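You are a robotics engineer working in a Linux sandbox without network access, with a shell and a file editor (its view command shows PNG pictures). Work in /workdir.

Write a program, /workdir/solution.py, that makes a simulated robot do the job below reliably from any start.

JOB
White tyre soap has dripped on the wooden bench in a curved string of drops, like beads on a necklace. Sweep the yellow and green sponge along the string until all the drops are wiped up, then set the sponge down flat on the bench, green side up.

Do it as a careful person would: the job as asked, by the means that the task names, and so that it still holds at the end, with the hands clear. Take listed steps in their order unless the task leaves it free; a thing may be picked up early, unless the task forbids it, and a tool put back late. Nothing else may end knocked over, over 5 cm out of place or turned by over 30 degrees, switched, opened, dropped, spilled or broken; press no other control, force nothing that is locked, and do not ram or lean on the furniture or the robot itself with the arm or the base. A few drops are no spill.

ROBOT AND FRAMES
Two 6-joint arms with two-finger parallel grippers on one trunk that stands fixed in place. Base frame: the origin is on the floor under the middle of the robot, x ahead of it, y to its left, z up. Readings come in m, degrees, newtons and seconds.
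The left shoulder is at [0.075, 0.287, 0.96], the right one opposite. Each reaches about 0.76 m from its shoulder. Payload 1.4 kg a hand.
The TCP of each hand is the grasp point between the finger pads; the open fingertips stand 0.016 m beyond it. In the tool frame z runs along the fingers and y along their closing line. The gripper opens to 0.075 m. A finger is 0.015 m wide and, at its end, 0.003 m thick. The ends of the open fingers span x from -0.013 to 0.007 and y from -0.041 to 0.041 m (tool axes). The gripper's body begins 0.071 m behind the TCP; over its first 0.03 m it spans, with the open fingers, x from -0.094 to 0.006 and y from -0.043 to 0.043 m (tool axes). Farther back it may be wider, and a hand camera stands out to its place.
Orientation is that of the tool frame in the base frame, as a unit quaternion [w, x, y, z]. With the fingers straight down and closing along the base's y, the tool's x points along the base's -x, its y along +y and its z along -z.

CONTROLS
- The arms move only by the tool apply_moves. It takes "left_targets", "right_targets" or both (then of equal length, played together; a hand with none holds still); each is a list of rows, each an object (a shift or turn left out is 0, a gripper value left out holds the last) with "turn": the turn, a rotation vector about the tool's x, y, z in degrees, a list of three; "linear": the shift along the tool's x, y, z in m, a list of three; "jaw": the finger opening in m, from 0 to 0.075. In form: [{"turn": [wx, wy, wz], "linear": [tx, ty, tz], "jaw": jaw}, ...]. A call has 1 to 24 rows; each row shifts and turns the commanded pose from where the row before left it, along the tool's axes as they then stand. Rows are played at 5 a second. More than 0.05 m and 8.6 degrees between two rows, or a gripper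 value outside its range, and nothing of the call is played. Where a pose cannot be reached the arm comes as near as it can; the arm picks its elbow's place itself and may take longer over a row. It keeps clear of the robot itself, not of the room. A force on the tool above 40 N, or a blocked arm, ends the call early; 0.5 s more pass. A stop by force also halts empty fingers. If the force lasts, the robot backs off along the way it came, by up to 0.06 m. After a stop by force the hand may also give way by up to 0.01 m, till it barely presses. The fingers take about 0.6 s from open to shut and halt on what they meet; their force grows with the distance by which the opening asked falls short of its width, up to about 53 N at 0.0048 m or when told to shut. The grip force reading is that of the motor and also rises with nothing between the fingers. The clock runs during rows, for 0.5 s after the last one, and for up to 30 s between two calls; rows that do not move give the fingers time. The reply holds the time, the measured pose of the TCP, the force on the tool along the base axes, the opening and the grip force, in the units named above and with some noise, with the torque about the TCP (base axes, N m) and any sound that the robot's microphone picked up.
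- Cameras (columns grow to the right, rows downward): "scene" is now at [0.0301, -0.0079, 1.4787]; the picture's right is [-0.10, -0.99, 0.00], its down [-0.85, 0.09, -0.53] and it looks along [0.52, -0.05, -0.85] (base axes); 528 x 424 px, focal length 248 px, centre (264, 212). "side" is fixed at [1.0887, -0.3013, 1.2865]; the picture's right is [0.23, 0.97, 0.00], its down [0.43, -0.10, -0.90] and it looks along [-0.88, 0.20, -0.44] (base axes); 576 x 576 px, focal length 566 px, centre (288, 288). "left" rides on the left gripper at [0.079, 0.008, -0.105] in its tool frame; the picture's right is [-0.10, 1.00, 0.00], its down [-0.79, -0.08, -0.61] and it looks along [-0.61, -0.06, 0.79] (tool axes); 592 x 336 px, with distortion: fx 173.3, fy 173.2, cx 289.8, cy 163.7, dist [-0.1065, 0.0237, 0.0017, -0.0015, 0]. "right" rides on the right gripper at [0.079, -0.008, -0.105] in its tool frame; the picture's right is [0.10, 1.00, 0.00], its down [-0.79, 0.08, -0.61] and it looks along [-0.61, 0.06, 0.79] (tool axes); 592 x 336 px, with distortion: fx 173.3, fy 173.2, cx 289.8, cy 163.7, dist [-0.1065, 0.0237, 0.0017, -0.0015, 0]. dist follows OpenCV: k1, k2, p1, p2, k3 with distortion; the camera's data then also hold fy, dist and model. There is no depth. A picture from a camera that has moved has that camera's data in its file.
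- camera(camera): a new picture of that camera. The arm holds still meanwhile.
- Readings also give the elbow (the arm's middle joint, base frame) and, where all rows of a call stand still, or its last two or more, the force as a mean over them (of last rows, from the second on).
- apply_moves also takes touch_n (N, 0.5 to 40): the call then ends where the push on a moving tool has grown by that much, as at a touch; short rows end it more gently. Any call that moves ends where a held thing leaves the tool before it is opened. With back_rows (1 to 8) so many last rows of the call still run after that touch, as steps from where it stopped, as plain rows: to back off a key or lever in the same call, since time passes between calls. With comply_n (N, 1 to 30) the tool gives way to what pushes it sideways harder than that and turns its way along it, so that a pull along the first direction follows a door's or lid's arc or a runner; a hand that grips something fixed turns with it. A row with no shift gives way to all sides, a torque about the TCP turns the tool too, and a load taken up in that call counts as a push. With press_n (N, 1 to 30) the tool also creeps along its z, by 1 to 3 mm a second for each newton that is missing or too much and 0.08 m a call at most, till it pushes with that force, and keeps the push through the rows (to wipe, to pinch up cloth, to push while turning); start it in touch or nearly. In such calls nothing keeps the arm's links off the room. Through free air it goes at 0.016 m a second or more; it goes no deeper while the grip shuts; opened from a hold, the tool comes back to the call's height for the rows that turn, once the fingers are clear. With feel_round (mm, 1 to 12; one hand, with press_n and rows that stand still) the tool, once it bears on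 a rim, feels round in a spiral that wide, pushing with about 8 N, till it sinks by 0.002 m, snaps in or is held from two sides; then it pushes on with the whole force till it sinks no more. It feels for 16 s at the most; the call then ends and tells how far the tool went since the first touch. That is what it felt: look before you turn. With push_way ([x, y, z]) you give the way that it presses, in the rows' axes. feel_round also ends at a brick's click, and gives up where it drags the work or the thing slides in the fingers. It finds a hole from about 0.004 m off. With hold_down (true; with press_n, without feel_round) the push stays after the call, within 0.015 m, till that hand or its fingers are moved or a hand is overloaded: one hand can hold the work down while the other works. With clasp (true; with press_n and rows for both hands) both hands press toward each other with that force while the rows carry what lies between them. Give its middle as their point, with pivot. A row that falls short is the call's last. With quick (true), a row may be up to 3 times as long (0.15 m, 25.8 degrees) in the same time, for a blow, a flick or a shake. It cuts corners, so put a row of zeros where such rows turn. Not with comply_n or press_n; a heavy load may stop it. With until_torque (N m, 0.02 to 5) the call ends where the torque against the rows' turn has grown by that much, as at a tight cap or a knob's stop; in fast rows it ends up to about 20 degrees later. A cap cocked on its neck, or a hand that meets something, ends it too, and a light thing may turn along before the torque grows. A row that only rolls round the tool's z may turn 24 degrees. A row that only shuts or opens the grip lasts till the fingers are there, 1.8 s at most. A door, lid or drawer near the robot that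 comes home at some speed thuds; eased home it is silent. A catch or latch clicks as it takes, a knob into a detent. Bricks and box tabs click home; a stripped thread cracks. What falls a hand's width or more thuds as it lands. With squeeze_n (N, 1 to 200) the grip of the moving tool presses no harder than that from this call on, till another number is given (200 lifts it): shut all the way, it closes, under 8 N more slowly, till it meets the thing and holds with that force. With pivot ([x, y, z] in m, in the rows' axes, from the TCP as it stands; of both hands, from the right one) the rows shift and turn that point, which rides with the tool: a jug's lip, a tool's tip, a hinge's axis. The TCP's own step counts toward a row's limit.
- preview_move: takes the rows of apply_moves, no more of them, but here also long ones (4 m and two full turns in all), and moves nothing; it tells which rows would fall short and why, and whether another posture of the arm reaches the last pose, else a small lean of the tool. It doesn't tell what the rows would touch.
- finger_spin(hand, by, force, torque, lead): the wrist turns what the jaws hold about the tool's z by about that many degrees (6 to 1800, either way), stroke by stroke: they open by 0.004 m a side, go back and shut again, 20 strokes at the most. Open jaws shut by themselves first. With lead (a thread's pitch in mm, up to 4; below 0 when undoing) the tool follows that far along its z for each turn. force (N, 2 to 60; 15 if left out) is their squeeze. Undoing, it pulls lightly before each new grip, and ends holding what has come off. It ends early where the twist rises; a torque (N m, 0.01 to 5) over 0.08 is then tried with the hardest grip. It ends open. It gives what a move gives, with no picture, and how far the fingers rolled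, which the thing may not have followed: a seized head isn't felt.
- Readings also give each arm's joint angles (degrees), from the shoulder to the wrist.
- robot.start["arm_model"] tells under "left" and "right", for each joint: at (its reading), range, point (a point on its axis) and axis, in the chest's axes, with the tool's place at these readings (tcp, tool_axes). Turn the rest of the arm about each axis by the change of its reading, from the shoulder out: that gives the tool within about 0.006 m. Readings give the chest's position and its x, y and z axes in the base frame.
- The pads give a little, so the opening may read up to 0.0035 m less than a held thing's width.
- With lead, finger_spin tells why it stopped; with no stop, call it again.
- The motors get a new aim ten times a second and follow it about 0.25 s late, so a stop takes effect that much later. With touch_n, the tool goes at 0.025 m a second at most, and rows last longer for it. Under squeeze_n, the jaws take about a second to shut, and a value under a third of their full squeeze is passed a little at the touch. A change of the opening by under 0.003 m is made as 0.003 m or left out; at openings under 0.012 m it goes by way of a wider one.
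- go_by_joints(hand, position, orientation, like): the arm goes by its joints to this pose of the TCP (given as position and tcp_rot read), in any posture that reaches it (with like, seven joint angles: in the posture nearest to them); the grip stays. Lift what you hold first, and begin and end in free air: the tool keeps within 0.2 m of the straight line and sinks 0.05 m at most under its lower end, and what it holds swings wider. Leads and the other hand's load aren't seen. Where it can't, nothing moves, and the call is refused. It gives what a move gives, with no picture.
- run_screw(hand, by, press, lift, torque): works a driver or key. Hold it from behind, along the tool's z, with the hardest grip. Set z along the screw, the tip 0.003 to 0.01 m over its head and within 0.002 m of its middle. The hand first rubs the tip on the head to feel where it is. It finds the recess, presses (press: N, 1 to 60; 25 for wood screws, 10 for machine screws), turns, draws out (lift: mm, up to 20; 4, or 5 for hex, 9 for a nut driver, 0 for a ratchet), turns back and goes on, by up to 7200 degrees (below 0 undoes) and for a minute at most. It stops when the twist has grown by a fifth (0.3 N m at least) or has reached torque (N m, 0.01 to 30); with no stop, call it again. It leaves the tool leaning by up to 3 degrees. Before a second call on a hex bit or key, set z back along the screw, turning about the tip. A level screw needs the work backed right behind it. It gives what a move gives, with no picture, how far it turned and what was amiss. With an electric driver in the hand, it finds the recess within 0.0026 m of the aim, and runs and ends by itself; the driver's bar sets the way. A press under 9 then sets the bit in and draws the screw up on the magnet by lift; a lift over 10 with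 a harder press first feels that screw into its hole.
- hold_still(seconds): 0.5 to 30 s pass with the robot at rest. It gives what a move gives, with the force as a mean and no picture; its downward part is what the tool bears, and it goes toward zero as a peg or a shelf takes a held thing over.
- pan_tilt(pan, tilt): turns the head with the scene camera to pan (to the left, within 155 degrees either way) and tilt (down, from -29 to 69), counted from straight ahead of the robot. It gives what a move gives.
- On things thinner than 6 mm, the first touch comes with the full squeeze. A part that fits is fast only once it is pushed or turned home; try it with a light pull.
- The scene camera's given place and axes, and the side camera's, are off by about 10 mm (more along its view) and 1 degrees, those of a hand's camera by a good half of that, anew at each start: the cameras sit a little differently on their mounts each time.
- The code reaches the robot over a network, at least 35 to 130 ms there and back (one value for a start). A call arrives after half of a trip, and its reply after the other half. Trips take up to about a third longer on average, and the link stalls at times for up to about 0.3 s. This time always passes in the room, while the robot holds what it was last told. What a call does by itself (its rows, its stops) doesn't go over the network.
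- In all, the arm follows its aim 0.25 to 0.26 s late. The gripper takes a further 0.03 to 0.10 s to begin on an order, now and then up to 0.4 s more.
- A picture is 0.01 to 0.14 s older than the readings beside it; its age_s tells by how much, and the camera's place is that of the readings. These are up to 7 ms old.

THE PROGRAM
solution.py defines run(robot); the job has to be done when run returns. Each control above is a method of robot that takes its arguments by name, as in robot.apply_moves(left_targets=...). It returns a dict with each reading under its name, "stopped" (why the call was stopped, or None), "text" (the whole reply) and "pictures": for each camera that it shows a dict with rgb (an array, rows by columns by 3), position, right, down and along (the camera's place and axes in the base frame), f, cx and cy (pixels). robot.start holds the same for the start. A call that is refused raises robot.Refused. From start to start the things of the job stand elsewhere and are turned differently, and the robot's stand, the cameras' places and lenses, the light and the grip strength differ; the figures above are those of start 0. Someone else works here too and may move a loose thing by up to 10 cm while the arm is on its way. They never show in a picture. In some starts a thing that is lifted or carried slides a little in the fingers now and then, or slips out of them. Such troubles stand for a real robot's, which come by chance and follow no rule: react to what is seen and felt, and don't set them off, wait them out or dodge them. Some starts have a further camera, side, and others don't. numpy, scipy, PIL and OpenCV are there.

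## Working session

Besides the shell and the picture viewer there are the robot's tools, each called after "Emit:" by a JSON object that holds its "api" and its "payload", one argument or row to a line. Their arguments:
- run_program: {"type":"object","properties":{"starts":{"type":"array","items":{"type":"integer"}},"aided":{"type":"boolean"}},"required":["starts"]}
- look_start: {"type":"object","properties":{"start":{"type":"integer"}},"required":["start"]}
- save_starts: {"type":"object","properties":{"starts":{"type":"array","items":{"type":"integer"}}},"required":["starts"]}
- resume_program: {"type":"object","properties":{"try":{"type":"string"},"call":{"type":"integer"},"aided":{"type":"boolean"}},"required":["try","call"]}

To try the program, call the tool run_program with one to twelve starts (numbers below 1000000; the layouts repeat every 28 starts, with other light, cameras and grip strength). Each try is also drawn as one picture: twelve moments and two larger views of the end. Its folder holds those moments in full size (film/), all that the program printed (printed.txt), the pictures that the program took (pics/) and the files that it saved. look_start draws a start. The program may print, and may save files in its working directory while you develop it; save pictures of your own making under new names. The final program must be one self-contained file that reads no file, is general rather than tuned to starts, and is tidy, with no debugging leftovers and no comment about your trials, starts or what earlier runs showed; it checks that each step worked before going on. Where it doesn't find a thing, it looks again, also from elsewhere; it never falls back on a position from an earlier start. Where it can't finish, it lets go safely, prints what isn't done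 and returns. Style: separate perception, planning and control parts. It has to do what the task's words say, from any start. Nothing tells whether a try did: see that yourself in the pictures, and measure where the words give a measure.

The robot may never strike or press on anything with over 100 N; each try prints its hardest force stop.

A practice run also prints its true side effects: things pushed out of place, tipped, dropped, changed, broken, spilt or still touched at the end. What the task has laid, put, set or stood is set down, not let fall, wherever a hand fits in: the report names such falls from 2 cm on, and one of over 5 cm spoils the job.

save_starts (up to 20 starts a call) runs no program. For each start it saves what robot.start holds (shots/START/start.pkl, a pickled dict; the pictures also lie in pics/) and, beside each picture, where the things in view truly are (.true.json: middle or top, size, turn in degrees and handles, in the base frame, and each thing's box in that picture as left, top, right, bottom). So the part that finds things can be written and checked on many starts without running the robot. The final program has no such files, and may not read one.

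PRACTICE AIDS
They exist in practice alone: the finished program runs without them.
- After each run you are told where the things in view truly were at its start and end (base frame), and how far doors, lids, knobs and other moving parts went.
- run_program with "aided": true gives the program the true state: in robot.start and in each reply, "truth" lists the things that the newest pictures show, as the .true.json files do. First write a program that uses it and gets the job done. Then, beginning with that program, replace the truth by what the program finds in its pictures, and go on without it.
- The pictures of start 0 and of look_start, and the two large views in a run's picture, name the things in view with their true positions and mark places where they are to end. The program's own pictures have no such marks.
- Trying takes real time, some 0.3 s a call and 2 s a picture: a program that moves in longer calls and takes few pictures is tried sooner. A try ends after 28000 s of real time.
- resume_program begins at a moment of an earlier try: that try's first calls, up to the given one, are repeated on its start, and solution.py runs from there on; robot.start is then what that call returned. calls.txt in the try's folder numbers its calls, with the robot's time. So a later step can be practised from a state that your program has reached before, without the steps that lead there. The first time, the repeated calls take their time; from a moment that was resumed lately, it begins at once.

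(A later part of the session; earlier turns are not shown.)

```bash
cd /workdir && cat src/d_ctrl.py dev/wrap.py dev/build.sh dev/mont.py
```

```text
# -------------------------------------------------------------------------------- control

MAX_ROWS = 24
PRESS_DEPTH = 0.018         # how far the aim lies under the bench in a sweep; the soft arm makes it a push
LANES = (0.0, 0.0, 0.018, 0.018, -0.018, -0.018)


class Link:
    """The robot and its newest readings."""

    def __init__(self, robot):
        self.robot, self.readings = robot, dict(robot.start)

    def call(self, control, **arguments):
        try:
            reply = getattr(self.robot, control)(**arguments)
        except self.robot.Refused as refusal:
            raise Setback(f"{control} was refused: {refusal}") from refusal
        self.readings.update(reply)
        return reply

    def picture(self, camera):
        return self.call("camera", camera=camera)["pictures"][camera]


class Arm:
    """One arm. It keeps track of the pose that the motors aim at, which the soft joints trail."""

    def __init__(self, link, side):
        self.link, self.side = link, side
        self.model = Kinematics(link.readings["arm_model"][side], np.array(link.readings["chest position"]))
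        self.aim = self.reading
        self.camera_shift = None

    @property
    def reading(self):
        w, x, y, z = self.link.readings[f"{self.side}_tcp_rot"]
        return np.array(self.link.readings[f"{self.side}_position"]), Rotation.from_quat([x, y, z, w]).as_matrix()

    @property
    def position(self):
        return self.reading[0]

    @property
    def opening(self):
        return self.link.readings[f"{self.side}_opening"]

    @property
    def grip_force(self):
        return self.link.readings[f"{self.side}_grip_force"]

    def view(self):
        shift = np.zeros(3) if self.camera_shift is None else self.camera_shift
        return View(self.link.picture(self.side), self.reading[1] @ shift)

    def _play(self, rows, **options):
        """Play rows; returns why they were stopped, or None."""
        for first in range(0, len(rows), MAX_ROWS):
            targets = {f"{self.side}_targets": rows[first:first + MAX_ROWS]}
            stopped = self.link.call("apply_moves", **targets, **options)["stopped"]
            if stopped:
                self.aim = self.reading
                return stopped
        return None

    def follow(self, poses, step=0.03, **options):
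        """Move straight from pose to pose, `step` a row at most; returns why it was stopped, or None."""
        rows = []
        for position, rotation in poses:
            rotation = self.model.tilt.T @ rotation
            shift, turn = position - self.aim[0], turn_between(self.aim[1], rotation)
            count = 1 + int(max(np.linalg.norm(shift) / step, np.linalg.norm(turn) / np.radians(7)))
            for row in range(count):
                axes = self.aim[1] @ turned(turn * row / count)
                rows.append({"linear": (axes.T @ shift / count).tolist(),
                             "turn": np.degrees(turn / count).tolist()})
            self.aim = position, rotation
        return self._play(rows, **options)

    def glide(self, poses, step=0.03, **options):
        """Follow poses through free air, where nothing should stop the arm."""
        stopped = self.follow(poses, step, **options)
        if stopped:
            raise Setback(stopped)
        trail = np.linalg.norm(self.position - self.aim[0])
        if trail > 0.03 or np.linalg.norm(turn_between(self.reading[1], self.aim[1])) > np.radians(5):
            self.aim = self.reading

    def travel(self, pose):
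        """Go to a pose with all joints turning evenly, no lower than the way's ends."""
        first = self.model.joints((self.aim[0], self.model.tilt @ self.aim[1]))
        last = self.model.joints(pose)
        floor = min(self.aim[0][2], pose[0][2])
        count = 1 + int(max(np.abs(last - first).max() / 0.1, np.linalg.norm(pose[0] - self.aim[0]) / 0.025))
        way = [self.model.pose(first + (last - first) * n / count) for n in range(1, count)]
        self.glide([(np.maximum(position, [-9, -9, floor]), rotation) for position, rotation in way] + [pose], 0.04)

    def settle(self, pose, tolerance=0.002, step=0.01, tries=4, **options):
        """Bring the read position to a pose nearby, against the joints' friction."""
        for _ in range(tries):
            error = pose[0] - self.position
            if np.linalg.norm(error) < tolerance:
                break
            lead = np.clip(self.aim[0] - self.position, -0.015, 0.015)
            stopped = self.follow([(pose[0] + lead, pose[1])], step, **options)
            if stopped:
                return stopped
        return None

    def set_jaw(self, opening):
        for _ in range(3):
            if not self._play([{"jaw": opening}] + [{}] * 2):
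                break

    def rise(self, height):
        """Go up to that height, drawing the hand in where the arm is too short for it."""
        position, rotation = self.position, self.model.tilt @ self.aim[1]
        way = []
        for z in np.arange(position[2] + 0.02, height + 0.02, 0.02):
            position = np.array([position[0], position[1], z])
            for _ in range(10):
                if self.model.slack((position, rotation)) > 0:
                    break
                position = position - 0.004 * self.model.outward(position)
            way.append((position, rotation))
        self.glide(way)


class Job:
    def __init__(self, robot):
        self.link = Link(robot)
        self.arms = {side: Arm(self.link, side) for side in SIDES}
        self.height = USUAL_BENCH_HEIGHT
        self.offset = np.zeros(3)
        self.bench = self.string = self.planner = None

    def park(self, arm):
        """Take a hand out of the head camera's way, to where its own camera sees the bench."""
        pose = (np.array([0.28, 0.44 * SIDES[arm.side], self.height + 0.20]), attitude(0.0, np.radians(15)))
        if np.linalg.norm(arm.position - pose[0]) > 0.03:
            arm.rise(self.height + 0.12)
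            arm.travel(pose)

    def calibrate(self, arm):
        """Find the hand camera's place from the fingertips, seen against bare wood."""
        position, rotation = arm.aim[0], arm.model.tilt @ arm.aim[1]
        for shift in (0.0, 0.04, -0.04, 0.08, -0.08):
            if arm.camera_shift is not None:
                return
            if shift:
                arm.travel((position + [shift, 0.0, -0.03], rotation))
            arm.camera_shift = find_camera_shift(arm.view(), arm.reading)

    def survey(self):
        for arm in self.arms.values():
            self.park(arm)
        self.link.call("pan_tilt", pan=0, tilt=55)
        view = View(self.link.picture("scene"))
        sponge = find_sponge(view, self.height)
        self.bench = BenchMap(view, self.height, sponge)
        self.string = SoapString(self.bench.cells[self.bench.string()], self.height)
        self.plan()
        return sponge

    def plan(self):
        models = {side: arm.model for side, arm in self.arms.items()}
        self.planner = Planner(models, self.bench, self.string, self.offset)

    def look_closely(self, arm):
        sponge = find_sponge(arm.view(), self.height + self.offset[2], arm.reading)
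        if sponge is None:
            raise Setback("the hand camera does not see the sponge")
        arm.model.tilt = sponge.tilt
        return sponge

    def take(self, seen):
        """Grasp the sponge; returns its base, the hold and the hold for sweeping."""
        sponge = replace(seen, base=seen.base + self.offset)
        hold, sweep = self.planner.grasp(sponge)
        arm = self.arms[hold.side]
        self.calibrate(arm)
        arm.travel(far_look(arm.model, hold, sponge.base))
        for look in range(6):
            before, sponge = sponge, self.look_closely(arm)
            hold = replace(hold, yaw=hold.yaw + wrapped(sponge.yaw - hold.yaw, np.pi))
            above = hold.pose(sponge.base, NEAR_LOOK)
            error = above[1].T @ (arm.position - above[0])
            if look and abs(error[1]) < 0.003 and np.linalg.norm(error) < 0.008:
                break
            arm.settle(above, step=0.02)
        self.offset = sponge.base - seen.base
        arm.settle(hold.pose(sponge.base), step=0.008)
        arm.view()
        arm.set_jaw(JAW_HOLD)
        arm.view()
        self.plan()
        return sponge.base, hold, sweep

    def carry(self, hold, start, goal_hold, goal):
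        arm = self.arms[hold.side]
        arm.glide(carry_path(arm.model, hold, goal_hold, start, goal), 0.025)
        arm.view()

    def set_down(self, hold, base):
        arm = self.arms[hold.side]
        arm.settle(hold.pose(base), step=0.008)
        arm.view()
        arm.set_jaw(JAW_OPEN)
        arm.view()
        arm.rise(base[2] + 0.08)

    def sweep(self, hold, start, sweep):
        arm = self.arms[hold.side]
        path = self.string.path + self.offset
        if SIDES[hold.side] < 0:
            path = path[::-1]
        self.carry(hold, start, sweep, path[0])
        for lane in LANES:
            arm.follow([within_reach(arm.model, sweep, base + lane * self.string.across, -PRESS_DEPTH)
                        for base in path], 0.014)
            arm.view()
            self.link.picture("side")
            self.link.picture("scene")
            path = path[::-1]
        return path[0]

    def run(self):
        for _ in range(2):
            base, hold, sweep = self.take(self.survey())
            if sweep is None:
                goal, goal_hold = self.planner.handover(hold, base)
                self.carry(hold, base, goal_hold, goal)
                self.set_down(goal_hold, goal)
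                continue
            end = self.sweep(hold, base, sweep)
            goal, goal_hold = self.planner.resting_place(sweep, base[2])
            self.carry(sweep, end, goal_hold, goal)
            self.link.picture("scene")
            self.set_down(goal_hold, goal)
            self.park(self.arms[hold.side])
            self.link.picture("scene")
            self.link.picture("side")
            break


def run(robot):
    Job(robot).run()


# ---- development wrapper
import pickle as _pickle
np.set_printoptions(precision=4, suppress=True, linewidth=200)
_run = run
_LOG = []
class _Rec:
    def __init__(s, r):
        s._r = r; s.start = r.start; s.Refused = r.Refused; _LOG.append(('start', {}, r.start))
    def __getattr__(s, n):
        def f(**k):
            o = getattr(s._r, n)(**k); _LOG.append((n, k, o)); return o
        return f
_play0 = Arm._play
def _play(self, rows, **o):
    aim = self.aim
    st = _play0(self, rows, **o); r = self.link.readings; h = self.side
    print(f"[{len(_LOG)-1}] {h[0]} n={len(rows)} t={r['clock']} p={self.position} d={(1000*(self.position-aim[0])).round(0)} dr={np.degrees(aim[1]@turn_between(aim[1],self.reading[1])).round(1)} F={r[h+'_ft_force']} op={self.opening} g={self.grip_force} {st or ''}")
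    return st
Arm._play = _play
def _d(x):
    if isinstance(x, Hold): return f"Hold({x.side} yaw {np.degrees(wrapped(x.yaw)):.0f} pitch {np.degrees(x.pitch):.0f} lean {np.degrees(x.lean):.0f})"
    if isinstance(x, Sponge): return f"Sponge({x.base} yaw {np.degrees(x.yaw):.1f} tilt {np.degrees(Rotation.from_matrix(x.tilt).as_rotvec()[:2]).round(1)} mis {1000*x.misfit:.2f})"
    if isinstance(x, tuple): return '(' + ', '.join(map(_d, x)) + ')'
    return str(x)
def _trace(owner, name):
    f = owner[name] if isinstance(owner, dict) else getattr(owner, name)
    def g(*a, **k):
        try: o = f(*a, **k)
        except Setback as e:
            print(f'  >> {name} SETBACK {e}'); raise
        print(f'  >> [{len(_LOG)-1}] {name}: {_d(o)}'); return o
    owner.__setitem__(name, g) if isinstance(owner, dict) else setattr(owner, name, g)
for _n in ('find_sponge', 'find_camera_shift'): _trace(globals(), _n)
for _n in ('grasp', 'handover', 'resting_place'): _trace(Planner, _n)
def run(robot):
    try: _run(_Rec(robot))
    finally: _pickle.dump(_LOG, open('log.pkl', 'wb'))
#!/bin/bash
cd /workdir
cat src/a_head.py src/b_perc.py src/c_plan.py src/d_ctrl.py > solution.py
[ "$1" = final ] || cat dev/wrap.py >> solution.py
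python3 -m py_compile solution.py && echo built
import sys,cv2,numpy as np,glob
def mont(files,out,cols=3,h=336):
    ims=[]
    for f in files:
        im=cv2.imread(f); im=cv2.resize(im,(int(im.shape[1]*h/im.shape[0]),h),interpolation=cv2.INTER_AREA)
        cv2.putText(im,'/'.join(f.split('/')[-3::2])[:-4],(5,18),0,0.55,(0,255,255),2); ims.append(im)
    w=max(i.shape[1] for i in ims)
    ims=[np.pad(i,((0,0),(0,w-i.shape[1]),(0,0))) for i in ims]
    while len(ims)%cols: ims.append(np.zeros_like(ims[0]))
    cv2.imwrite(out,np.vstack([np.hstack(ims[j:j+cols]) for j in range(0,len(ims),cols)]))
if __name__=='__main__': mont(sys.argv[3:],'dev/m.png',int(sys.argv[1]),int(sys.argv[2]))
```

```bash
cd /workdir && cat runs/006_start17/printed.txt | cut -c1-230; ls runs/006_start17/pics runs/006_start17
```

```text
[0] l n=0 t=0.0 p=[0.253  0.1045 1.0297] d=[0. 0. 0.] dr=[0. 0. 0.] F=[-0.3, 0.6, -0.2] op=0.075 g=0.1 
[1] l n=14 t=3.4 p=[0.2799 0.4406 1.0004] d=[-0.  1.  0.] dr=[-0.1  0.5  0.5] F=[2.2, 1.4, 2.2] op=0.075 g=0.1 
[1] r n=0 t=3.4 p=[ 0.3071 -0.1303  0.9889] d=[0. 0. 0.] dr=[0. 0. 0.] F=[0.1, 0.2, 0.5] op=0.075 g=0.0 
[2] r n=13 t=6.6 p=[ 0.281  -0.4398  1.0001] d=[1. 0. 0.] dr=[ 0.1  0.6 -0.1] F=[5.5, -1.2, 2.7] op=0.075 g=0.1 
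  >> [4] find_sponge: Sponge([ 0.4332 -0.0739  0.8   ] yaw -32.6 tilt [0. 0.] mis 1.06)
  >> [4] grasp: (Hold(left yaw -33 pitch 20 lean 0), Hold(left yaw 0 pitch 20 lean 0))
  >> [5] find_camera_shift: [0.0095 0.0006 0.0011]
[6] l n=21 t=12.9 p=[ 0.3963 -0.0382  0.9114] d=[-2.  3.  2.] dr=[-0.   0.4 -0.1] F=[-7.2, 9.0, -2.4] op=0.075 g=0.0 
  >> [7] find_sponge: Sponge([ 0.4372 -0.0772  0.8085] yaw -34.2 tilt [-1.  -2.2] mis 0.30)
[8] l n=4 t=14.4 p=[ 0.4322 -0.0753  0.8745] d=[0. 0. 4.] dr=[-0.4 -0.7  0.2] F=[-8.4, 7.2, -2.4] op=0.075 g=0.0 
[9] l n=1 t=15.2 p=[ 0.4291 -0.072   0.8642] d=[-1.  1. -4.] dr=[0.3 0.2 0.2] F=[6.9, -6.9, 0.0] op=0.075 g=0.0 
[10] l n=1 t=15.9 p=[ 0.4301 -0.0731  0.8735] d=[-1.  0. -3.] dr=[ 0.1 -0.2  0.2] F=[2.1, -3.3, 0.3] op=0.075 g=0.0 
  >> [11] find_sponge: Sponge([ 0.4397 -0.076   0.808 ] yaw -33.6 tilt [-0.7 -2.3] mis 0.29)
[12] l n=6 t=17.8 p=[ 0.435  -0.0727  0.8415] d=[ 1. -1.  7.] dr=[-0.3 -0.7 -0.2] F=[0.8, -0.2, 2.2] op=0.075 g=0.0 
[13] l n=2 t=18.8 p=[ 0.432  -0.0701  0.8282] d=[0. 0. 3.] dr=[ 0.1 -0.2 -0.1] F=[0.3, -1.6, 1.0] op=0.075 g=0.1 
[14] l n=1 t=19.6 p=[ 0.4325 -0.0707  0.8308] d=[-0.  1.  1.] dr=[ 0.1 -0.2 -0.1] F=[-5.6, 4.6, -0.6] op=0.075 g=0.2 
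[16] l n=3 t=21.3 p=[ 0.4337 -0.0718  0.8346] d=[ 1. -0.  5.] dr=[ 0.  -0.5 -0.1] F=[-0.8, 0.2, -0.3] op=0.036 g=6.3 stopped in row 3 (left hand): the held thing left the tool; the commanded pose is now the measured one
[17] l n=3 t=22.6 p=[ 0.4336 -0.0719  0.8345] d=[-0. -0. -0.] dr=[-0.1  0.  -0. ] F=[0.3, -0.5, 1.7] op=0.036 g=6.4 
[19] l n=6 t=24.5 p=[ 0.4198 -0.0224  0.85  ] d=[-1. -2. -7.] dr=[-0.   0.7 -0.7] F=[3.7, -4.4, -0.1] op=0.0359 g=6.3 
[22] l n=28 t=31.3 p=[0.4379 0.2083 0.8261] d=[ 16. -21.  12.] dr=[-4.4 -3.4 -0.9] F=[2.2, -4.9, 4.6] op=0.036 g=7.7 
[27] l n=25 t=37.7 p=[ 0.4264 -0.0034  0.8283] d=[ 6. 17. 14.] dr=[ 2.6 -1.3  0.5] F=[-7.1, 10.4, 4.1] op=0.036 g=7.9 
[32] l n=26 t=44.2 p=[0.4553 0.2083 0.8265] d=[ 15. -21.  13.] dr=[-4.2 -3.3 -0.9] F=[5.1, -3.9, 4.0] op=0.036 g=6.7 
[37] l n=25 t=50.6 p=[ 0.4448 -0.0043  0.8285] d=[ 6. 16. 15.] dr=[ 2.1 -1.3  0.5] F=[-5.0, 6.9, 4.6] op=0.036 g=7.4 
[42] l n=27 t=57.4 p=[0.4209 0.2075 0.8257] d=[ 17. -21.  12.] dr=[-4.6 -3.6 -1. ] F=[3.6, -5.1, 3.9] op=0.036 g=7.0 
[47] l n=25 t=63.8 p=[ 0.4081 -0.0027  0.8279] d=[ 6. 18. 14.] dr=[ 2.6 -1.2  0.5] F=[0.0, 5.8, 5.2] op=0.036 g=6.9 
  >> [50] resting_place: ([0.4115 0.3729 0.808 ], Hold(left yaw 12 pitch 20 lean 0))
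[52] l n=30 t=71.1 p=[0.3989 0.3701 0.8536] d=[-4. -1. -3.] dr=[-0.   0.7 -0.1] F=[1.9, -1.0, -1.2] op=0.0359 g=6.0 
[55] l n=3 t=72.5 p=[0.409  0.3724 0.8389] d=[1. 0. 3.] dr=[ 0.1 -0.4 -0. ] F=[-0.1, -0.1, 1.3] op=0.0359 g=6.0 
[56] l n=2 t=73.4 p=[0.4082 0.3723 0.8331] d=[6. 1. 5.] dr=[ 0.1 -1.1 -0. ] F=[2.3, -0.3, 2.7] op=0.0359 g=6.5 
[57] l n=1 t=74.2 p=[0.407  0.3723 0.8316] d=[10.  2.  4.] dr=[ 0.3 -1.7 -0. ] F=[4.9, 0.5, 2.2] op=0.036 g=6.6 
[58] l n=1 t=75.0 p=[0.4059 0.3718 0.8318] d=[12.  3.  4.] dr=[ 0.5 -2.2 -0. ] F=[4.5, 1.1, 2.0] op=0.036 g=6.4 
[60] l n=3 t=76.4 p=[0.4019 0.3706 0.831 ] d=[8. 2. 3.] dr=[ 0.2 -1.2 -0.1] F=[2.7, 1.3, 0.8] op=0.075 g=0.0 
[62] l n=3 t=77.7 p=[0.3995 0.3705 0.8847] d=[-2. -0. -6.] dr=[-0.2  0.7 -0. ] F=[-0.2, -0.5, -3.6] op=0.075 g=0.0 
[63] l n=2 t=78.7 p=[0.3973 0.3702 0.9177] d=[-2. -0. -7.] dr=[-0.2  0.7 -0. ] F=[-4.2, -1.0, -3.4] op=0.075 g=0.1 
[64] l n=7 t=80.7 p=[0.2788 0.4406 0.9942] d=[-1.  1. -6.] dr=[-0.3  0.7  0.2] F=[-0.7, -0.9, -1.5] op=0.075 g=0.0 
runs/006_start17:
calls.txt
film
film.png
log.pkl
pics
printed.txt
solution.py

runs/006_start17/pics:
000_left.json
000_left.png
000_right.json
000_right.png
000_scene.json
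000_scene.png
000_side.json
000_side.png
005_scene.json
005_scene.png
006_left.json
006_left.png
009_left.json
009_left.png
013_left.json
013_left.png
018_left.json
018_left.png
021_left.json
021_left.png
024_left.json
024_left.png
028_left.json
028_left.png
029_side.json
029_side.png
030_scene.json
030_scene.png
034_left.json
034_left.png
035_side.json
035_side.png
036_scene.json
036_scene.png
040_left.json
040_left.png
041_side.json
041_side.png
042_scene.json
042_scene.png
046_left.json
046_left.png
047_side.json
047_side.png
048_scene.json
048_scene.png
052_left.json
052_left.png
053_side.json
053_side.png
054_scene.json
054_scene.png
058_left.json
058_left.png
059_side.json
059_side.png
060_scene.json
060_scene.png
064_left.json
064_left.png
065_scene.json
065_scene.png
070_left.json
070_left.png
073_left.json
073_left.png
077_scene.json
077_scene.png
078_side.json
078_side.png
```

```bash
cd /workdir && cat runs/006_start0/printed.txt | cut -c1-230; ls runs/006_start0/pics | grep png; cat runs/006_start1/printed.txt | cut -c1-230
```

```text
[0] l n=0 t=0.0 p=[0.2592 0.0822 0.9876] d=[0. 0. 0.] dr=[0. 0. 0.] F=[0.1, 0.6, -0.6] op=0.0749 g=0.0 
[1] l n=15 t=3.6 p=[0.2786 0.4388 1.0009] d=[-1. -1.  1.] dr=[-0.   0.6  0.3] F=[4.6, 1.4, 3.9] op=0.0749 g=0.0 
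[1] r n=0 t=3.6 p=[ 0.2579 -0.4657  0.9864] d=[0. 0. 0.] dr=[ 0.   0.1 -0. ] F=[-0.1, -0.6, 0.0] op=0.0749 g=0.0 
[2] r n=4 t=5.0 p=[ 0.2798 -0.4412  0.9999] d=[-0. -1. -0.] dr=[-0.2  0.9  0.1] F=[0.8, -1.1, -0.2] op=0.0749 g=0.1 
  >> [4] find_sponge: Sponge([ 0.45   -0.173   0.8002] yaw -60.0 tilt [0. 0.] mis 1.82)
  >> [4] grasp: (Hold(left yaw -60 pitch 35 lean 0), Hold(left yaw -0 pitch 35 lean 0))
  >> [5] find_camera_shift: [-0.0095  0.0071  0.0031]
[6] l n=24 t=12.2 p=[ 0.4182 -0.1277  0.909 ] d=[-1.  4.  2.] dr=[ 0.3  0.3 -0. ] F=[-2.5, 2.8, 0.4] op=0.0749 g=0.0 
  >> [7] find_sponge: Sponge([ 0.4788 -0.1553  0.8036] yaw -61.7 tilt [-3.1  0.3] mis 0.39)
[8] l n=4 t=13.9 p=[ 0.4734 -0.1495  0.8674] d=[-0. -0.  5.] dr=[-0.1 -0.4  0.5] F=[-3.0, 3.5, 2.4] op=0.0749 g=0.1 
[9] l n=1 t=14.7 p=[ 0.4718 -0.1453  0.8518] d=[-2. -0. -8.] dr=[1.  0.7 0.3] F=[3.9, -4.7, -0.5] op=0.0749 g=0.0 
[10] l n=1 t=15.5 p=[ 0.4728 -0.1458  0.8711] d=[-2. -1. -2.] dr=[ 0.2 -0.1  0.4] F=[-1.3, 0.1, -0.8] op=0.0749 g=0.0 
[11] l n=1 t=16.4 p=[ 0.4742 -0.1453  0.871 ] d=[-1. -1.  4.] dr=[ 0.1 -0.2  0.3] F=[-3.6, 3.1, 1.4] op=0.0749 g=0.1 
  >> [12] find_sponge: Sponge([ 0.4779 -0.145   0.8072] yaw -61.1 tilt [-2.7 -0.2] mis 0.43)
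[13] l n=1 t=17.4 p=[ 0.4699 -0.132   0.8514] d=[ -4.   1. -14.] dr=[ 1.1  1.1 -0.1] F=[10.2, -10.6, -0.1] op=0.0749 g=0.0 
[14] l n=1 t=18.2 p=[ 0.4776 -0.1387  0.8973] d=[ 1. -3. 15.] dr=[-1.2 -1.5  0.1] F=[-7.2, 6.6, 0.4] op=0.0749 g=0.0 
[15] l n=2 t=19.2 p=[ 0.4675 -0.1301  0.8426] d=[ -3.   2. -11.] dr=[ 0.8  1.  -0.1] F=[8.0, -8.1, 0.6] op=0.0749 g=0.0 
[16] l n=2 t=20.3 p=[ 0.4756 -0.1372  0.8863] d=[-0. -0.  7.] dr=[-0.6 -0.7  0.1] F=[-9.6, 9.8, -1.8] op=0.0749 g=0.1 
  >> [17] find_sponge: Sponge([ 0.4792 -0.1462  0.8073] yaw -61.4 tilt [-2.5 -0.3] mis 0.46)
[18] l n=1 t=21.3 p=[ 0.47   -0.1339  0.8515] d=[ -4.   2. -10.] dr=[1.2 1.  0.1] F=[12.4, -12.1, 0.0] op=0.0749 g=0.1 
[19] l n=1 t=22.2 p=[ 0.4784 -0.14    0.8904] d=[ 1. -2. 11.] dr=[-0.8 -1.3  0.4] F=[-4.8, 4.6, 0.5] op=0.0749 g=0.1 
[20] l n=2 t=23.2 p=[ 0.469  -0.1323  0.8474] d=[ -3.   1. -10.] dr=[1.  0.9 0.2] F=[8.8, -8.2, 0.5] op=0.0749 g=0.1 
[21] l n=2 t=24.2 p=[ 0.478  -0.1394  0.8854] d=[ 1. -2.  7.] dr=[-0.3 -0.8  0.3] F=[-5.5, 4.6, -0.3] op=0.0749 g=0.1 
  >> [22] find_sponge: Sponge([ 0.4786 -0.145   0.8081] yaw -61.3 tilt [-2.9 -0.3] mis 0.48)
[23] l n=1 t=25.2 p=[ 0.4672 -0.1303  0.8464] d=[ -5.   2. -16.] dr=[ 1.3  1.5 -0.1] F=[-5.1, 5.4, -2.1] op=0.0749 g=0.0 
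[24] l n=2 t=26.3 p=[ 0.4766 -0.1377  0.8893] d=[-1. -0.  5.] dr=[-0.5 -0.6  0.2] F=[-2.2, 2.4, 0.7] op=0.0749 g=0.1 
[25] l n=2 t=27.3 p=[ 0.4701 -0.1321  0.8497] d=[ -4.   2. -15.] dr=[ 1.4  1.4 -0. ] F=[10.3, -10.1, -0.2] op=0.0749 g=0.0 
[26] l n=2 t=28.3 p=[ 0.4782 -0.1392  0.8965] d=[ 1. -2. 12.] dr=[-1.1 -1.4  0.3] F=[-0.4, 1.1, 1.0] op=0.0749 g=0.0 
  >> [27] find_sponge: Sponge([ 0.4779 -0.1437  0.8086] yaw -61.2 tilt [-2.6 -0.2] mis 0.48)
[28] l n=2 t=29.5 p=[ 0.4682 -0.1308  0.8454] d=[ -3.   0. -12.] dr=[ 1.   1.1 -0.2] F=[6.5, -5.9, -0.5] op=0.0749 g=0.0 
[29] l n=2 t=30.6 p=[ 0.4759 -0.1362  0.8896] d=[ 1. -2.  7.] dr=[-0.6 -0.8  0.1] F=[-9.8, 9.6, -2.1] op=0.0749 g=0.0 
[30] l n=2 t=31.6 p=[ 0.4688 -0.1303  0.8486] d=[ -3.   1. -14.] dr=[1.3 1.4 0. ] F=[7.0, -7.0, 0.0] op=0.0749 g=0.1 
[31] l n=2 t=32.6 p=[ 0.4762 -0.137   0.8928] d=[ 1. -3.  9.] dr=[-0.5 -0.9  0.2] F=[-6.5, 6.8, -1.2] op=0.0749 g=0.1 
  >> [32] find_sponge: Sponge([ 0.4791 -0.1457  0.8076] yaw -61.4 tilt [-2.5 -0.3] mis 0.43)
[33] l n=2 t=33.8 p=[ 0.4693 -0.1311  0.8484] d=[ -3.   2. -12.] dr=[1.1 1.1 0.1] F=[1.3, -1.9, -1.0] op=0.0749 g=0.1 
[34] l n=2 t=34.8 p=[ 0.4786 -0.1398  0.8884] d=[ 2. -2.  8.] dr=[-0.6 -0.9  0.3] F=[-3.8, 3.3, 0.2] op=0.0749 g=0.1 
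[35] l n=2 t=35.8 p=[ 0.4696 -0.1318  0.8535] d=[-2.  1. -8.] dr=[ 0.7  0.7 -0.1] F=[11.0, -11.7, 0.8] op=0.0749 g=0.0 
[36] l n=1 t=36.7 p=[ 0.4774 -0.1395  0.8888] d=[ 2. -3. 12.] dr=[-0.9 -1.2  0.2] F=[-7.5, 7.6, -0.9] op=0.0749 g=0.1 
[37] l n=8 t=38.9 p=[ 0.4699 -0.1337  0.8154] d=[-2. -1. -2.] dr=[ 0.2  0.4 -0. ] F=[7.4, -6.6, 1.3] op=0.0749 g=0.1 
[38] l n=2 t=39.9 p=[ 0.476  -0.1379  0.8378] d=[ 1. -3.  7.] dr=[-0.8 -0.6 -0. ] F=[-6.0, 5.6, -0.1] op=0.0749 g=0.0 
[39] l n=2 t=40.9 p=[ 0.4704 -0.1327  0.8197] d=[-3. -0. -2.] dr=[ 0.3  0.6 -0.1] F=[6.1, -5.7, 1.5] op=0.0749 g=0.0 
[40] l n=2 t=41.9 p=[ 0.4772 -0.1388  0.8404] d=[ 1. -4.  9.] dr=[-0.9 -0.8  0.1] F=[-6.8, 6.8, 0.6] op=0.0749 g=0.1 
[42] l n=3 t=43.7 p=[ 0.4777 -0.1395  0.8432] d=[ 1. -4. 12.] dr=[-0.9 -0.9  0.2] F=[-4.5, 4.3, 0.2] op=0.0346 g=3.6 
[44] l n=10 t=46.5 p=[0.4736 0.0406 0.8477] d=[-1. -2. -6.] dr=[ 0.3  0.5 -0.7] F=[6.2, -5.4, -0.9] op=0.0346 g=3.4 
[47] l n=28 t=53.5 p=[0.4979 0.2754 0.8287] d=[ 19. -16.  18.] dr=[-2.7 -4.6 -1.6] F=[1.7, -3.6, 4.5] op=0.0346 g=3.7 
[52] l n=25 t=60.1 p=[0.4905 0.057  0.8317] d=[16. 15. 21.] dr=[ 2.  -4.   1.8] F=[-3.8, 5.8, 4.6] op=0.0346 g=3.9 
[57] l n=26 t=67.0 p=[0.5141 0.278  0.8291] d=[ 17. -13.  18.] dr=[-2.5 -4.4 -1.5] F=[1.2, -2.9, 3.8] op=0.0346 g=3.9 
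[62] l n=25 t=73.6 p=[0.5076 0.0546 0.832 ] d=[15. 12. 21.] dr=[ 1.7 -4.2  1.7] F=[-5.0, 7.4, 4.2] op=0.0346 g=4.4 
[67] l n=27 t=80.6 p=[0.4796 0.2755 0.8279] d=[ 18. -16.  17.] dr=[-2.9 -4.7 -1.7] F=[1.1, -3.3, 3.9] op=0.0346 g=4.5 
[72] l n=25 t=87.2 p=[0.4721 0.0562 0.8314] d=[16. 14. 21.] dr=[ 2.  -4.2  1.8] F=[-5.4, 10.3, 5.1] op=0.0346 g=4.0 
  >> [75] resting_place: ([0.4641 0.4322 0.8076], Hold(left yaw 18 pitch 35 lean 0))
[77] l n=30 t=94.9 p=[0.4507 0.4261 0.8531] d=[-2. -3. -1.] dr=[-0.2  0.4 -0.1] F=[-6.1, -3.0, 0.5] op=0.0346 g=3.4 
[80] l n=4 t=96.5 p=[0.4564 0.43   0.8344] d=[ 1. -1.  5.] dr=[ 0.  -0.2 -0.1] F=[-1.0, -1.3, 2.5] op=0.0346 g=3.5 
[81] l n=1 t=97.4 p=[0.4569 0.4299 0.8329] d=[5. 0. 9.] dr=[ 0.2 -0.9 -0.1] F=[0.3, -1.6, 3.9] op=0.0346 g=3.1 
[82] l n=1 t=98.2 p=[0.4571 0.43   0.8304] d=[ 9.  2. 10.] dr=[ 0.6 -1.7 -0. ] F=[0.5, 0.1, 3.3] op=0.0346 g=4.3 
[83] l n=1 t=99.0 p=[0.4563 0.43   0.8292] d=[12.  3. 10.] dr=[ 0.7 -2.2 -0. ] F=[2.7, 0.4, 3.1] op=0.0346 g=4.4 
[85] l n=3 t=100.6 p=[0.4534 0.4291 0.8269] d=[9. 2. 8.] dr=[ 0.6 -1.7 -0. ] F=[1.7, 0.9, 1.8] op=0.0746 g=0.1 
[87] l n=4 t=102.1 p=[0.452  0.4289 0.9013] d=[-1. -0. -6.] dr=[-0.2  0.9 -0.1] F=[-1.5, -1.8, -2.4] op=0.0746 g=0.1 
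[88] l n=1 t=103.0 p=[0.4512 0.4283 0.9159] d=[-1. -1. -5.] dr=[-0.1  0.8 -0.1] F=[-0.4, 0.4, -4.1] op=0.0746 g=0.1 
[89] l n=8 t=105.2 p=[0.2823 0.4399 0.9963] d=[ 2. -0. -4.] dr=[-0.2  0.7  0.1] F=[0.3, -1.1, -1.7] op=0.0746 g=0.1 
000_left.png
000_right.png
000_scene.png
000_side.png
005_scene.png
006_left.png
009_left.png
014_left.png
020_left.png
026_left.png
032_left.png
037_left.png
048_left.png
050_left.png
053_left.png
057_left.png
058_side.png
059_scene.png
063_left.png
064_side.png
065_scene.png
069_left.png
070_side.png
071_scene.png
075_left.png
076_side.png
077_scene.png
081_left.png
082_side.png
083_scene.png
087_left.png
088_side.png
089_scene.png
093_left.png
094_scene.png
099_left.png
102_left.png
106_scene.png
107_side.png
[0] l n=0 t=0.0 p=[0.3091 0.1265 0.9892] d=[0. 0. 0.] dr=[0. 0. 0.] F=[-0.5, 0.3, -0.2] op=0.0751 g=0.1 
[1] l n=13 t=3.2 p=[0.2804 0.441  1.    ] d=[0. 1. 0.] dr=[-0.1  0.5 -0. ] F=[3.2, 0.4, 1.9] op=0.0751 g=0.1 
[1] r n=0 t=3.2 p=[ 0.2944 -0.1563  0.9879] d=[ 0. -0.  0.] dr=[0. 0. 0.] F=[-0.1, -0.3, -0.1] op=0.0751 g=0.0 
[2] r n=12 t=6.1 p=[ 0.2801 -0.4399  0.9994] d=[ 0.  0. -1.] dr=[-0.2  0.3 -0.1] F=[5.4, -2.3, 2.7] op=0.0751 g=0.0 
  >> [4] find_sponge: Sponge([ 0.5873 -0.1014  0.8002] yaw -72.6 tilt [0. 0.] mis 3.26)
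  >> [4] grasp: (Hold(right yaw -73 pitch 15 lean 15), None)
  >> [5] find_camera_shift: [-0.0046 -0.0064  0.0005]
[6] r n=23 t=12.9 p=[ 0.5426 -0.1111  0.9154] d=[-2. -1.  3.] dr=[0.2 0.1 0.1] F=[4.3, 1.2, 0.6] op=0.0751 g=0.1 
  >> [7] find_sponge: Sponge([ 0.5656 -0.0922  0.8041] yaw -74.6 tilt [ 0.6 -1.2] mis 0.38)
[8] r n=3 t=14.2 p=[ 0.5588 -0.0867  0.8704] d=[-3. -2.  3.] dr=[0.2 0.1 0.3] F=[-11.0, -5.2, -2.0] op=0.0751 g=0.1 
  >> [9] find_sponge: Sponge([ 0.5661 -0.0882  0.8032] yaw -74.6 tilt [ 1.6 -1.9] mis 0.29)
[10] r n=6 t=16.1 p=[ 0.5651 -0.0813  0.8365] d=[ 2. -0.  9.] dr=[ 0.7 -0.8  0.3] F=[0.2, 0.3, 1.8] op=0.0751 g=0.0 
[11] r n=1 t=16.8 p=[ 0.5605 -0.0833  0.8233] d=[ 2. -1.  2.] dr=[ 0.5 -0.3  0.1] F=[7.4, 3.5, 2.2] op=0.0751 g=0.0 
[12] r n=1 t=17.6 p=[ 0.5598 -0.083   0.8238] d=[ 1. -2. -4.] dr=[ 0.4 -0.1  0.1] F=[-4.3, -3.5, -1.1] op=0.0751 g=0.0 
[13] r n=1 t=18.4 p=[ 0.5582 -0.0835  0.8289] d=[-1. -3. -5.] dr=[0.1 0.4 0.1] F=[-7.8, -4.9, -1.3] op=0.0751 g=0.1 
[15] r n=3 t=20.1 p=[ 0.5598 -0.0835  0.8362] d=[ 0. -3.  2.] dr=[0.2 0.2 0. ] F=[-0.7, -0.7, -0.3] op=0.0355 g=5.3 stopped in row 2 (right hand): the held thing left the tool; the commanded pose is now the measured one
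[16] r n=3 t=21.3 p=[ 0.5598 -0.0835  0.8362] d=[0. 0. 0.] dr=[0. 0. 0.] F=[-1.8, -0.7, -0.9] op=0.0355 g=5.5 
  >> [17] handover: ([ 0.4888 -0.0618  0.8032], Hold(right yaw -15 pitch 15 lean 0))
[18] r n=10 t=24.1 p=[ 0.4831 -0.061   0.8462] d=[ 1. -1. -7.] dr=[-0.4  0.3 -0.4] F=[4.6, 2.4, -0.9] op=0.0355 g=5.0 
[20] r n=3 t=25.3 p=[ 0.4823 -0.061   0.8379] d=[ 1. -2.  3.] dr=[-0.1 -0.1 -0.5] F=[5.8, 2.7, 3.6] op=0.0359 g=5.7 
[21] r n=2 t=26.3 p=[ 0.4826 -0.0605  0.8348] d=[ 2. -3. 10.] dr=[ 0.1 -0.5 -0.3] F=[-1.0, -0.9, 4.4] op=0.0359 g=5.9 
[22] r n=1 t=27.0 p=[ 0.4829 -0.0602  0.8317] d=[ 3. -3. 14.] dr=[ 0.2 -0.7 -0.5] F=[3.6, 1.8, 5.5] op=0.0359 g=6.6 
[23] r n=1 t=27.8 p=[ 0.4831 -0.0601  0.8291] d=[ 4. -3. 15.] dr=[ 0.3 -0.8 -0.4] F=[4.1, 0.5, 5.9] op=0.0363 g=6.8 
[25] r n=3 t=29.4 p=[ 0.4835 -0.0583  0.8265] d=[ 5. -1. 12.] dr=[ 0.4 -1.1 -0.2] F=[0.7, -0.3, 2.9] op=0.0751 g=0.1 
[27] r n=4 t=30.9 p=[ 0.4823 -0.0598  0.8805] d=[-1. -2. -6.] dr=[-0.7  0.6 -0.2] F=[-3.6, -2.4, -2.0] op=0.0751 g=0.1 
[28] r n=2 t=31.8 p=[ 0.4832 -0.059   0.9263] d=[1. 1. 6.] dr=[ 0.2 -1.1 -0.3] F=[-8.6, -4.2, -1.5] op=0.0751 g=0.1 
[29] r n=18 t=35.9 p=[ 0.2821 -0.4401  0.9994] d=[ 2. -0. -1.] dr=[-0.3  0.4 -0.3] F=[6.4, -1.7, 2.6] op=0.0751 g=0.1 
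  >> [31] find_sponge: Sponge([ 0.5093 -0.0709  0.8002] yaw -14.9 tilt [0. 0.] mis 2.58)
  >> [31] grasp: (Hold(left yaw -15 pitch 25 lean 0), Hold(left yaw 0 pitch 25 lean 0))
  >> [32] find_camera_shift: [-0.     -0.0005  0.0005]
[33] l n=21 t=42.1 p=[ 0.4477 -0.0268  0.9145] d=[-1.  3.  3.] dr=[-0.3  0.6 -0. ] F=[2.7, -0.9, 1.7] op=0.0751 g=0.1 
  >> [34] find_sponge: Sponge([ 0.4837 -0.0608  0.8149] yaw -12.9 tilt [ 3.3 -0.3] mis 0.41)
[35] l n=3 t=43.4 p=[ 0.4741 -0.0585  0.8777] d=[-1.  3.  3.] dr=[0.1 0.1 0.1] F=[-8.1, 7.1, -2.2] op=0.0751 g=0.0 
  >> [36] find_sponge: Sponge([ 0.4833 -0.0626  0.8123] yaw -12.2 tilt [3.5 0.3] mis 0.38)
[37] l n=6 t=45.3 p=[ 0.4748 -0.0621  0.8382] d=[-0.  2.  5.] dr=[-0.4  0.1 -0.1] F=[-0.6, 0.7, 1.9] op=0.0751 g=0.0 
[38] l n=1 t=46.0 p=[ 0.4735 -0.0607  0.8321] d=[-1.  2.  2.] dr=[-0.2  0.4 -0.2] F=[3.1, -3.8, 1.1] op=0.0751 g=0.1 
[39] l n=1 t=46.8 p=[ 0.4741 -0.0595  0.8323] d=[-0.  3. -2.] dr=[-0.2  0.5 -0.1] F=[0.2, -0.7, 0.1] op=0.0751 g=0.1 
[40] l n=1 t=47.5 p=[ 0.4739 -0.0611  0.8358] d=[-1.  2. -1.] dr=[-0.2  0.4 -0.1] F=[-4.8, 3.4, -0.6] op=0.0751 g=0.1 
[42] l n=3 t=49.2 p=[ 0.4752 -0.0618  0.8395] d=[1. 1. 2.] dr=[-0.5  0.2 -0.1] F=[-3.3, 3.9, 0.6] op=0.0363 g=7.6 
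[44] l n=5 t=50.4 p=[ 0.4757 -0.0556  0.8555] d=[-42. -28.  -5.] dr=[  0.3   0.5 -11.1] F=[2.6, -3.2, 1.0] op=0.0363 g=6.5 stopped in row 3 (left hand): the held thing left the tool; the commanded pose is now the measured one
Traceback (most recent call last):
  File "solution.py", line 878, in run
    try: _run(_Rec(robot))
         ~~~~^^^^^^^^^^^^^
  File "solution.py", line 840, in run
    Job(robot).run()
    ~~~~~~~~~~~~~~^^
  File "solution.py", line 828, in run
    end = self.sweep(hold, base, sweep)
  File "solution.py", line 810, in sweep
    self.carry(hold, start, sweep, path[0])
    ~~~~~~~~~~^^^^^^^^^^^^^^^^^^^^^^^^^^^^^
  File "solution.py", line 794, in carry
    arm.glide(carry_path(arm.model, hold, goal_hold, start, goal), 0.025)
    ~~~~~~~~~^^^^^^^^^^^^^^^^^^^^^^^^^^^^^^^^^^^^^^^^^^^^^^^^^^^^^^^^^^^^
  File "solution.py", line 677, in glide
    raise Setback(stopped)
<run_path>.Setback: stopped in row 3 (left hand): the held thing left the tool; the commanded pose is now the measured one
```

```bash
cd /workdir && cat > dev/t8.py <<'E'
import sys,cv2,numpy as np,glob
run=sys.argv[1]
fs=sorted(glob.glob(run+'/pics/*_scene.png'))[1:]
ims=[]
for f in fs:
    im=cv2.imread(f)[90:250,130:330]
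    im=cv2.resize(im,None,fx=3,fy=3,interpolation=cv2.INTER_CUBIC)
    cv2.putText(im,f.split('/')[-1],(5,18),0,0.55,(0,255,255),2); ims.append(im)
while len(ims)%3: ims.append(np.zeros_like(ims[0]))
cv2.imwrite('dev/m.png',np.vstack([np.hstack(ims[j:j+3]) for j in range(0,len(ims),3)]))
E
python3 dev/t8.py runs/006_start17; cp dev/m.png dev/m2.png; python3 dev/t8.py runs/006_start0
```

```text
(no output)
```

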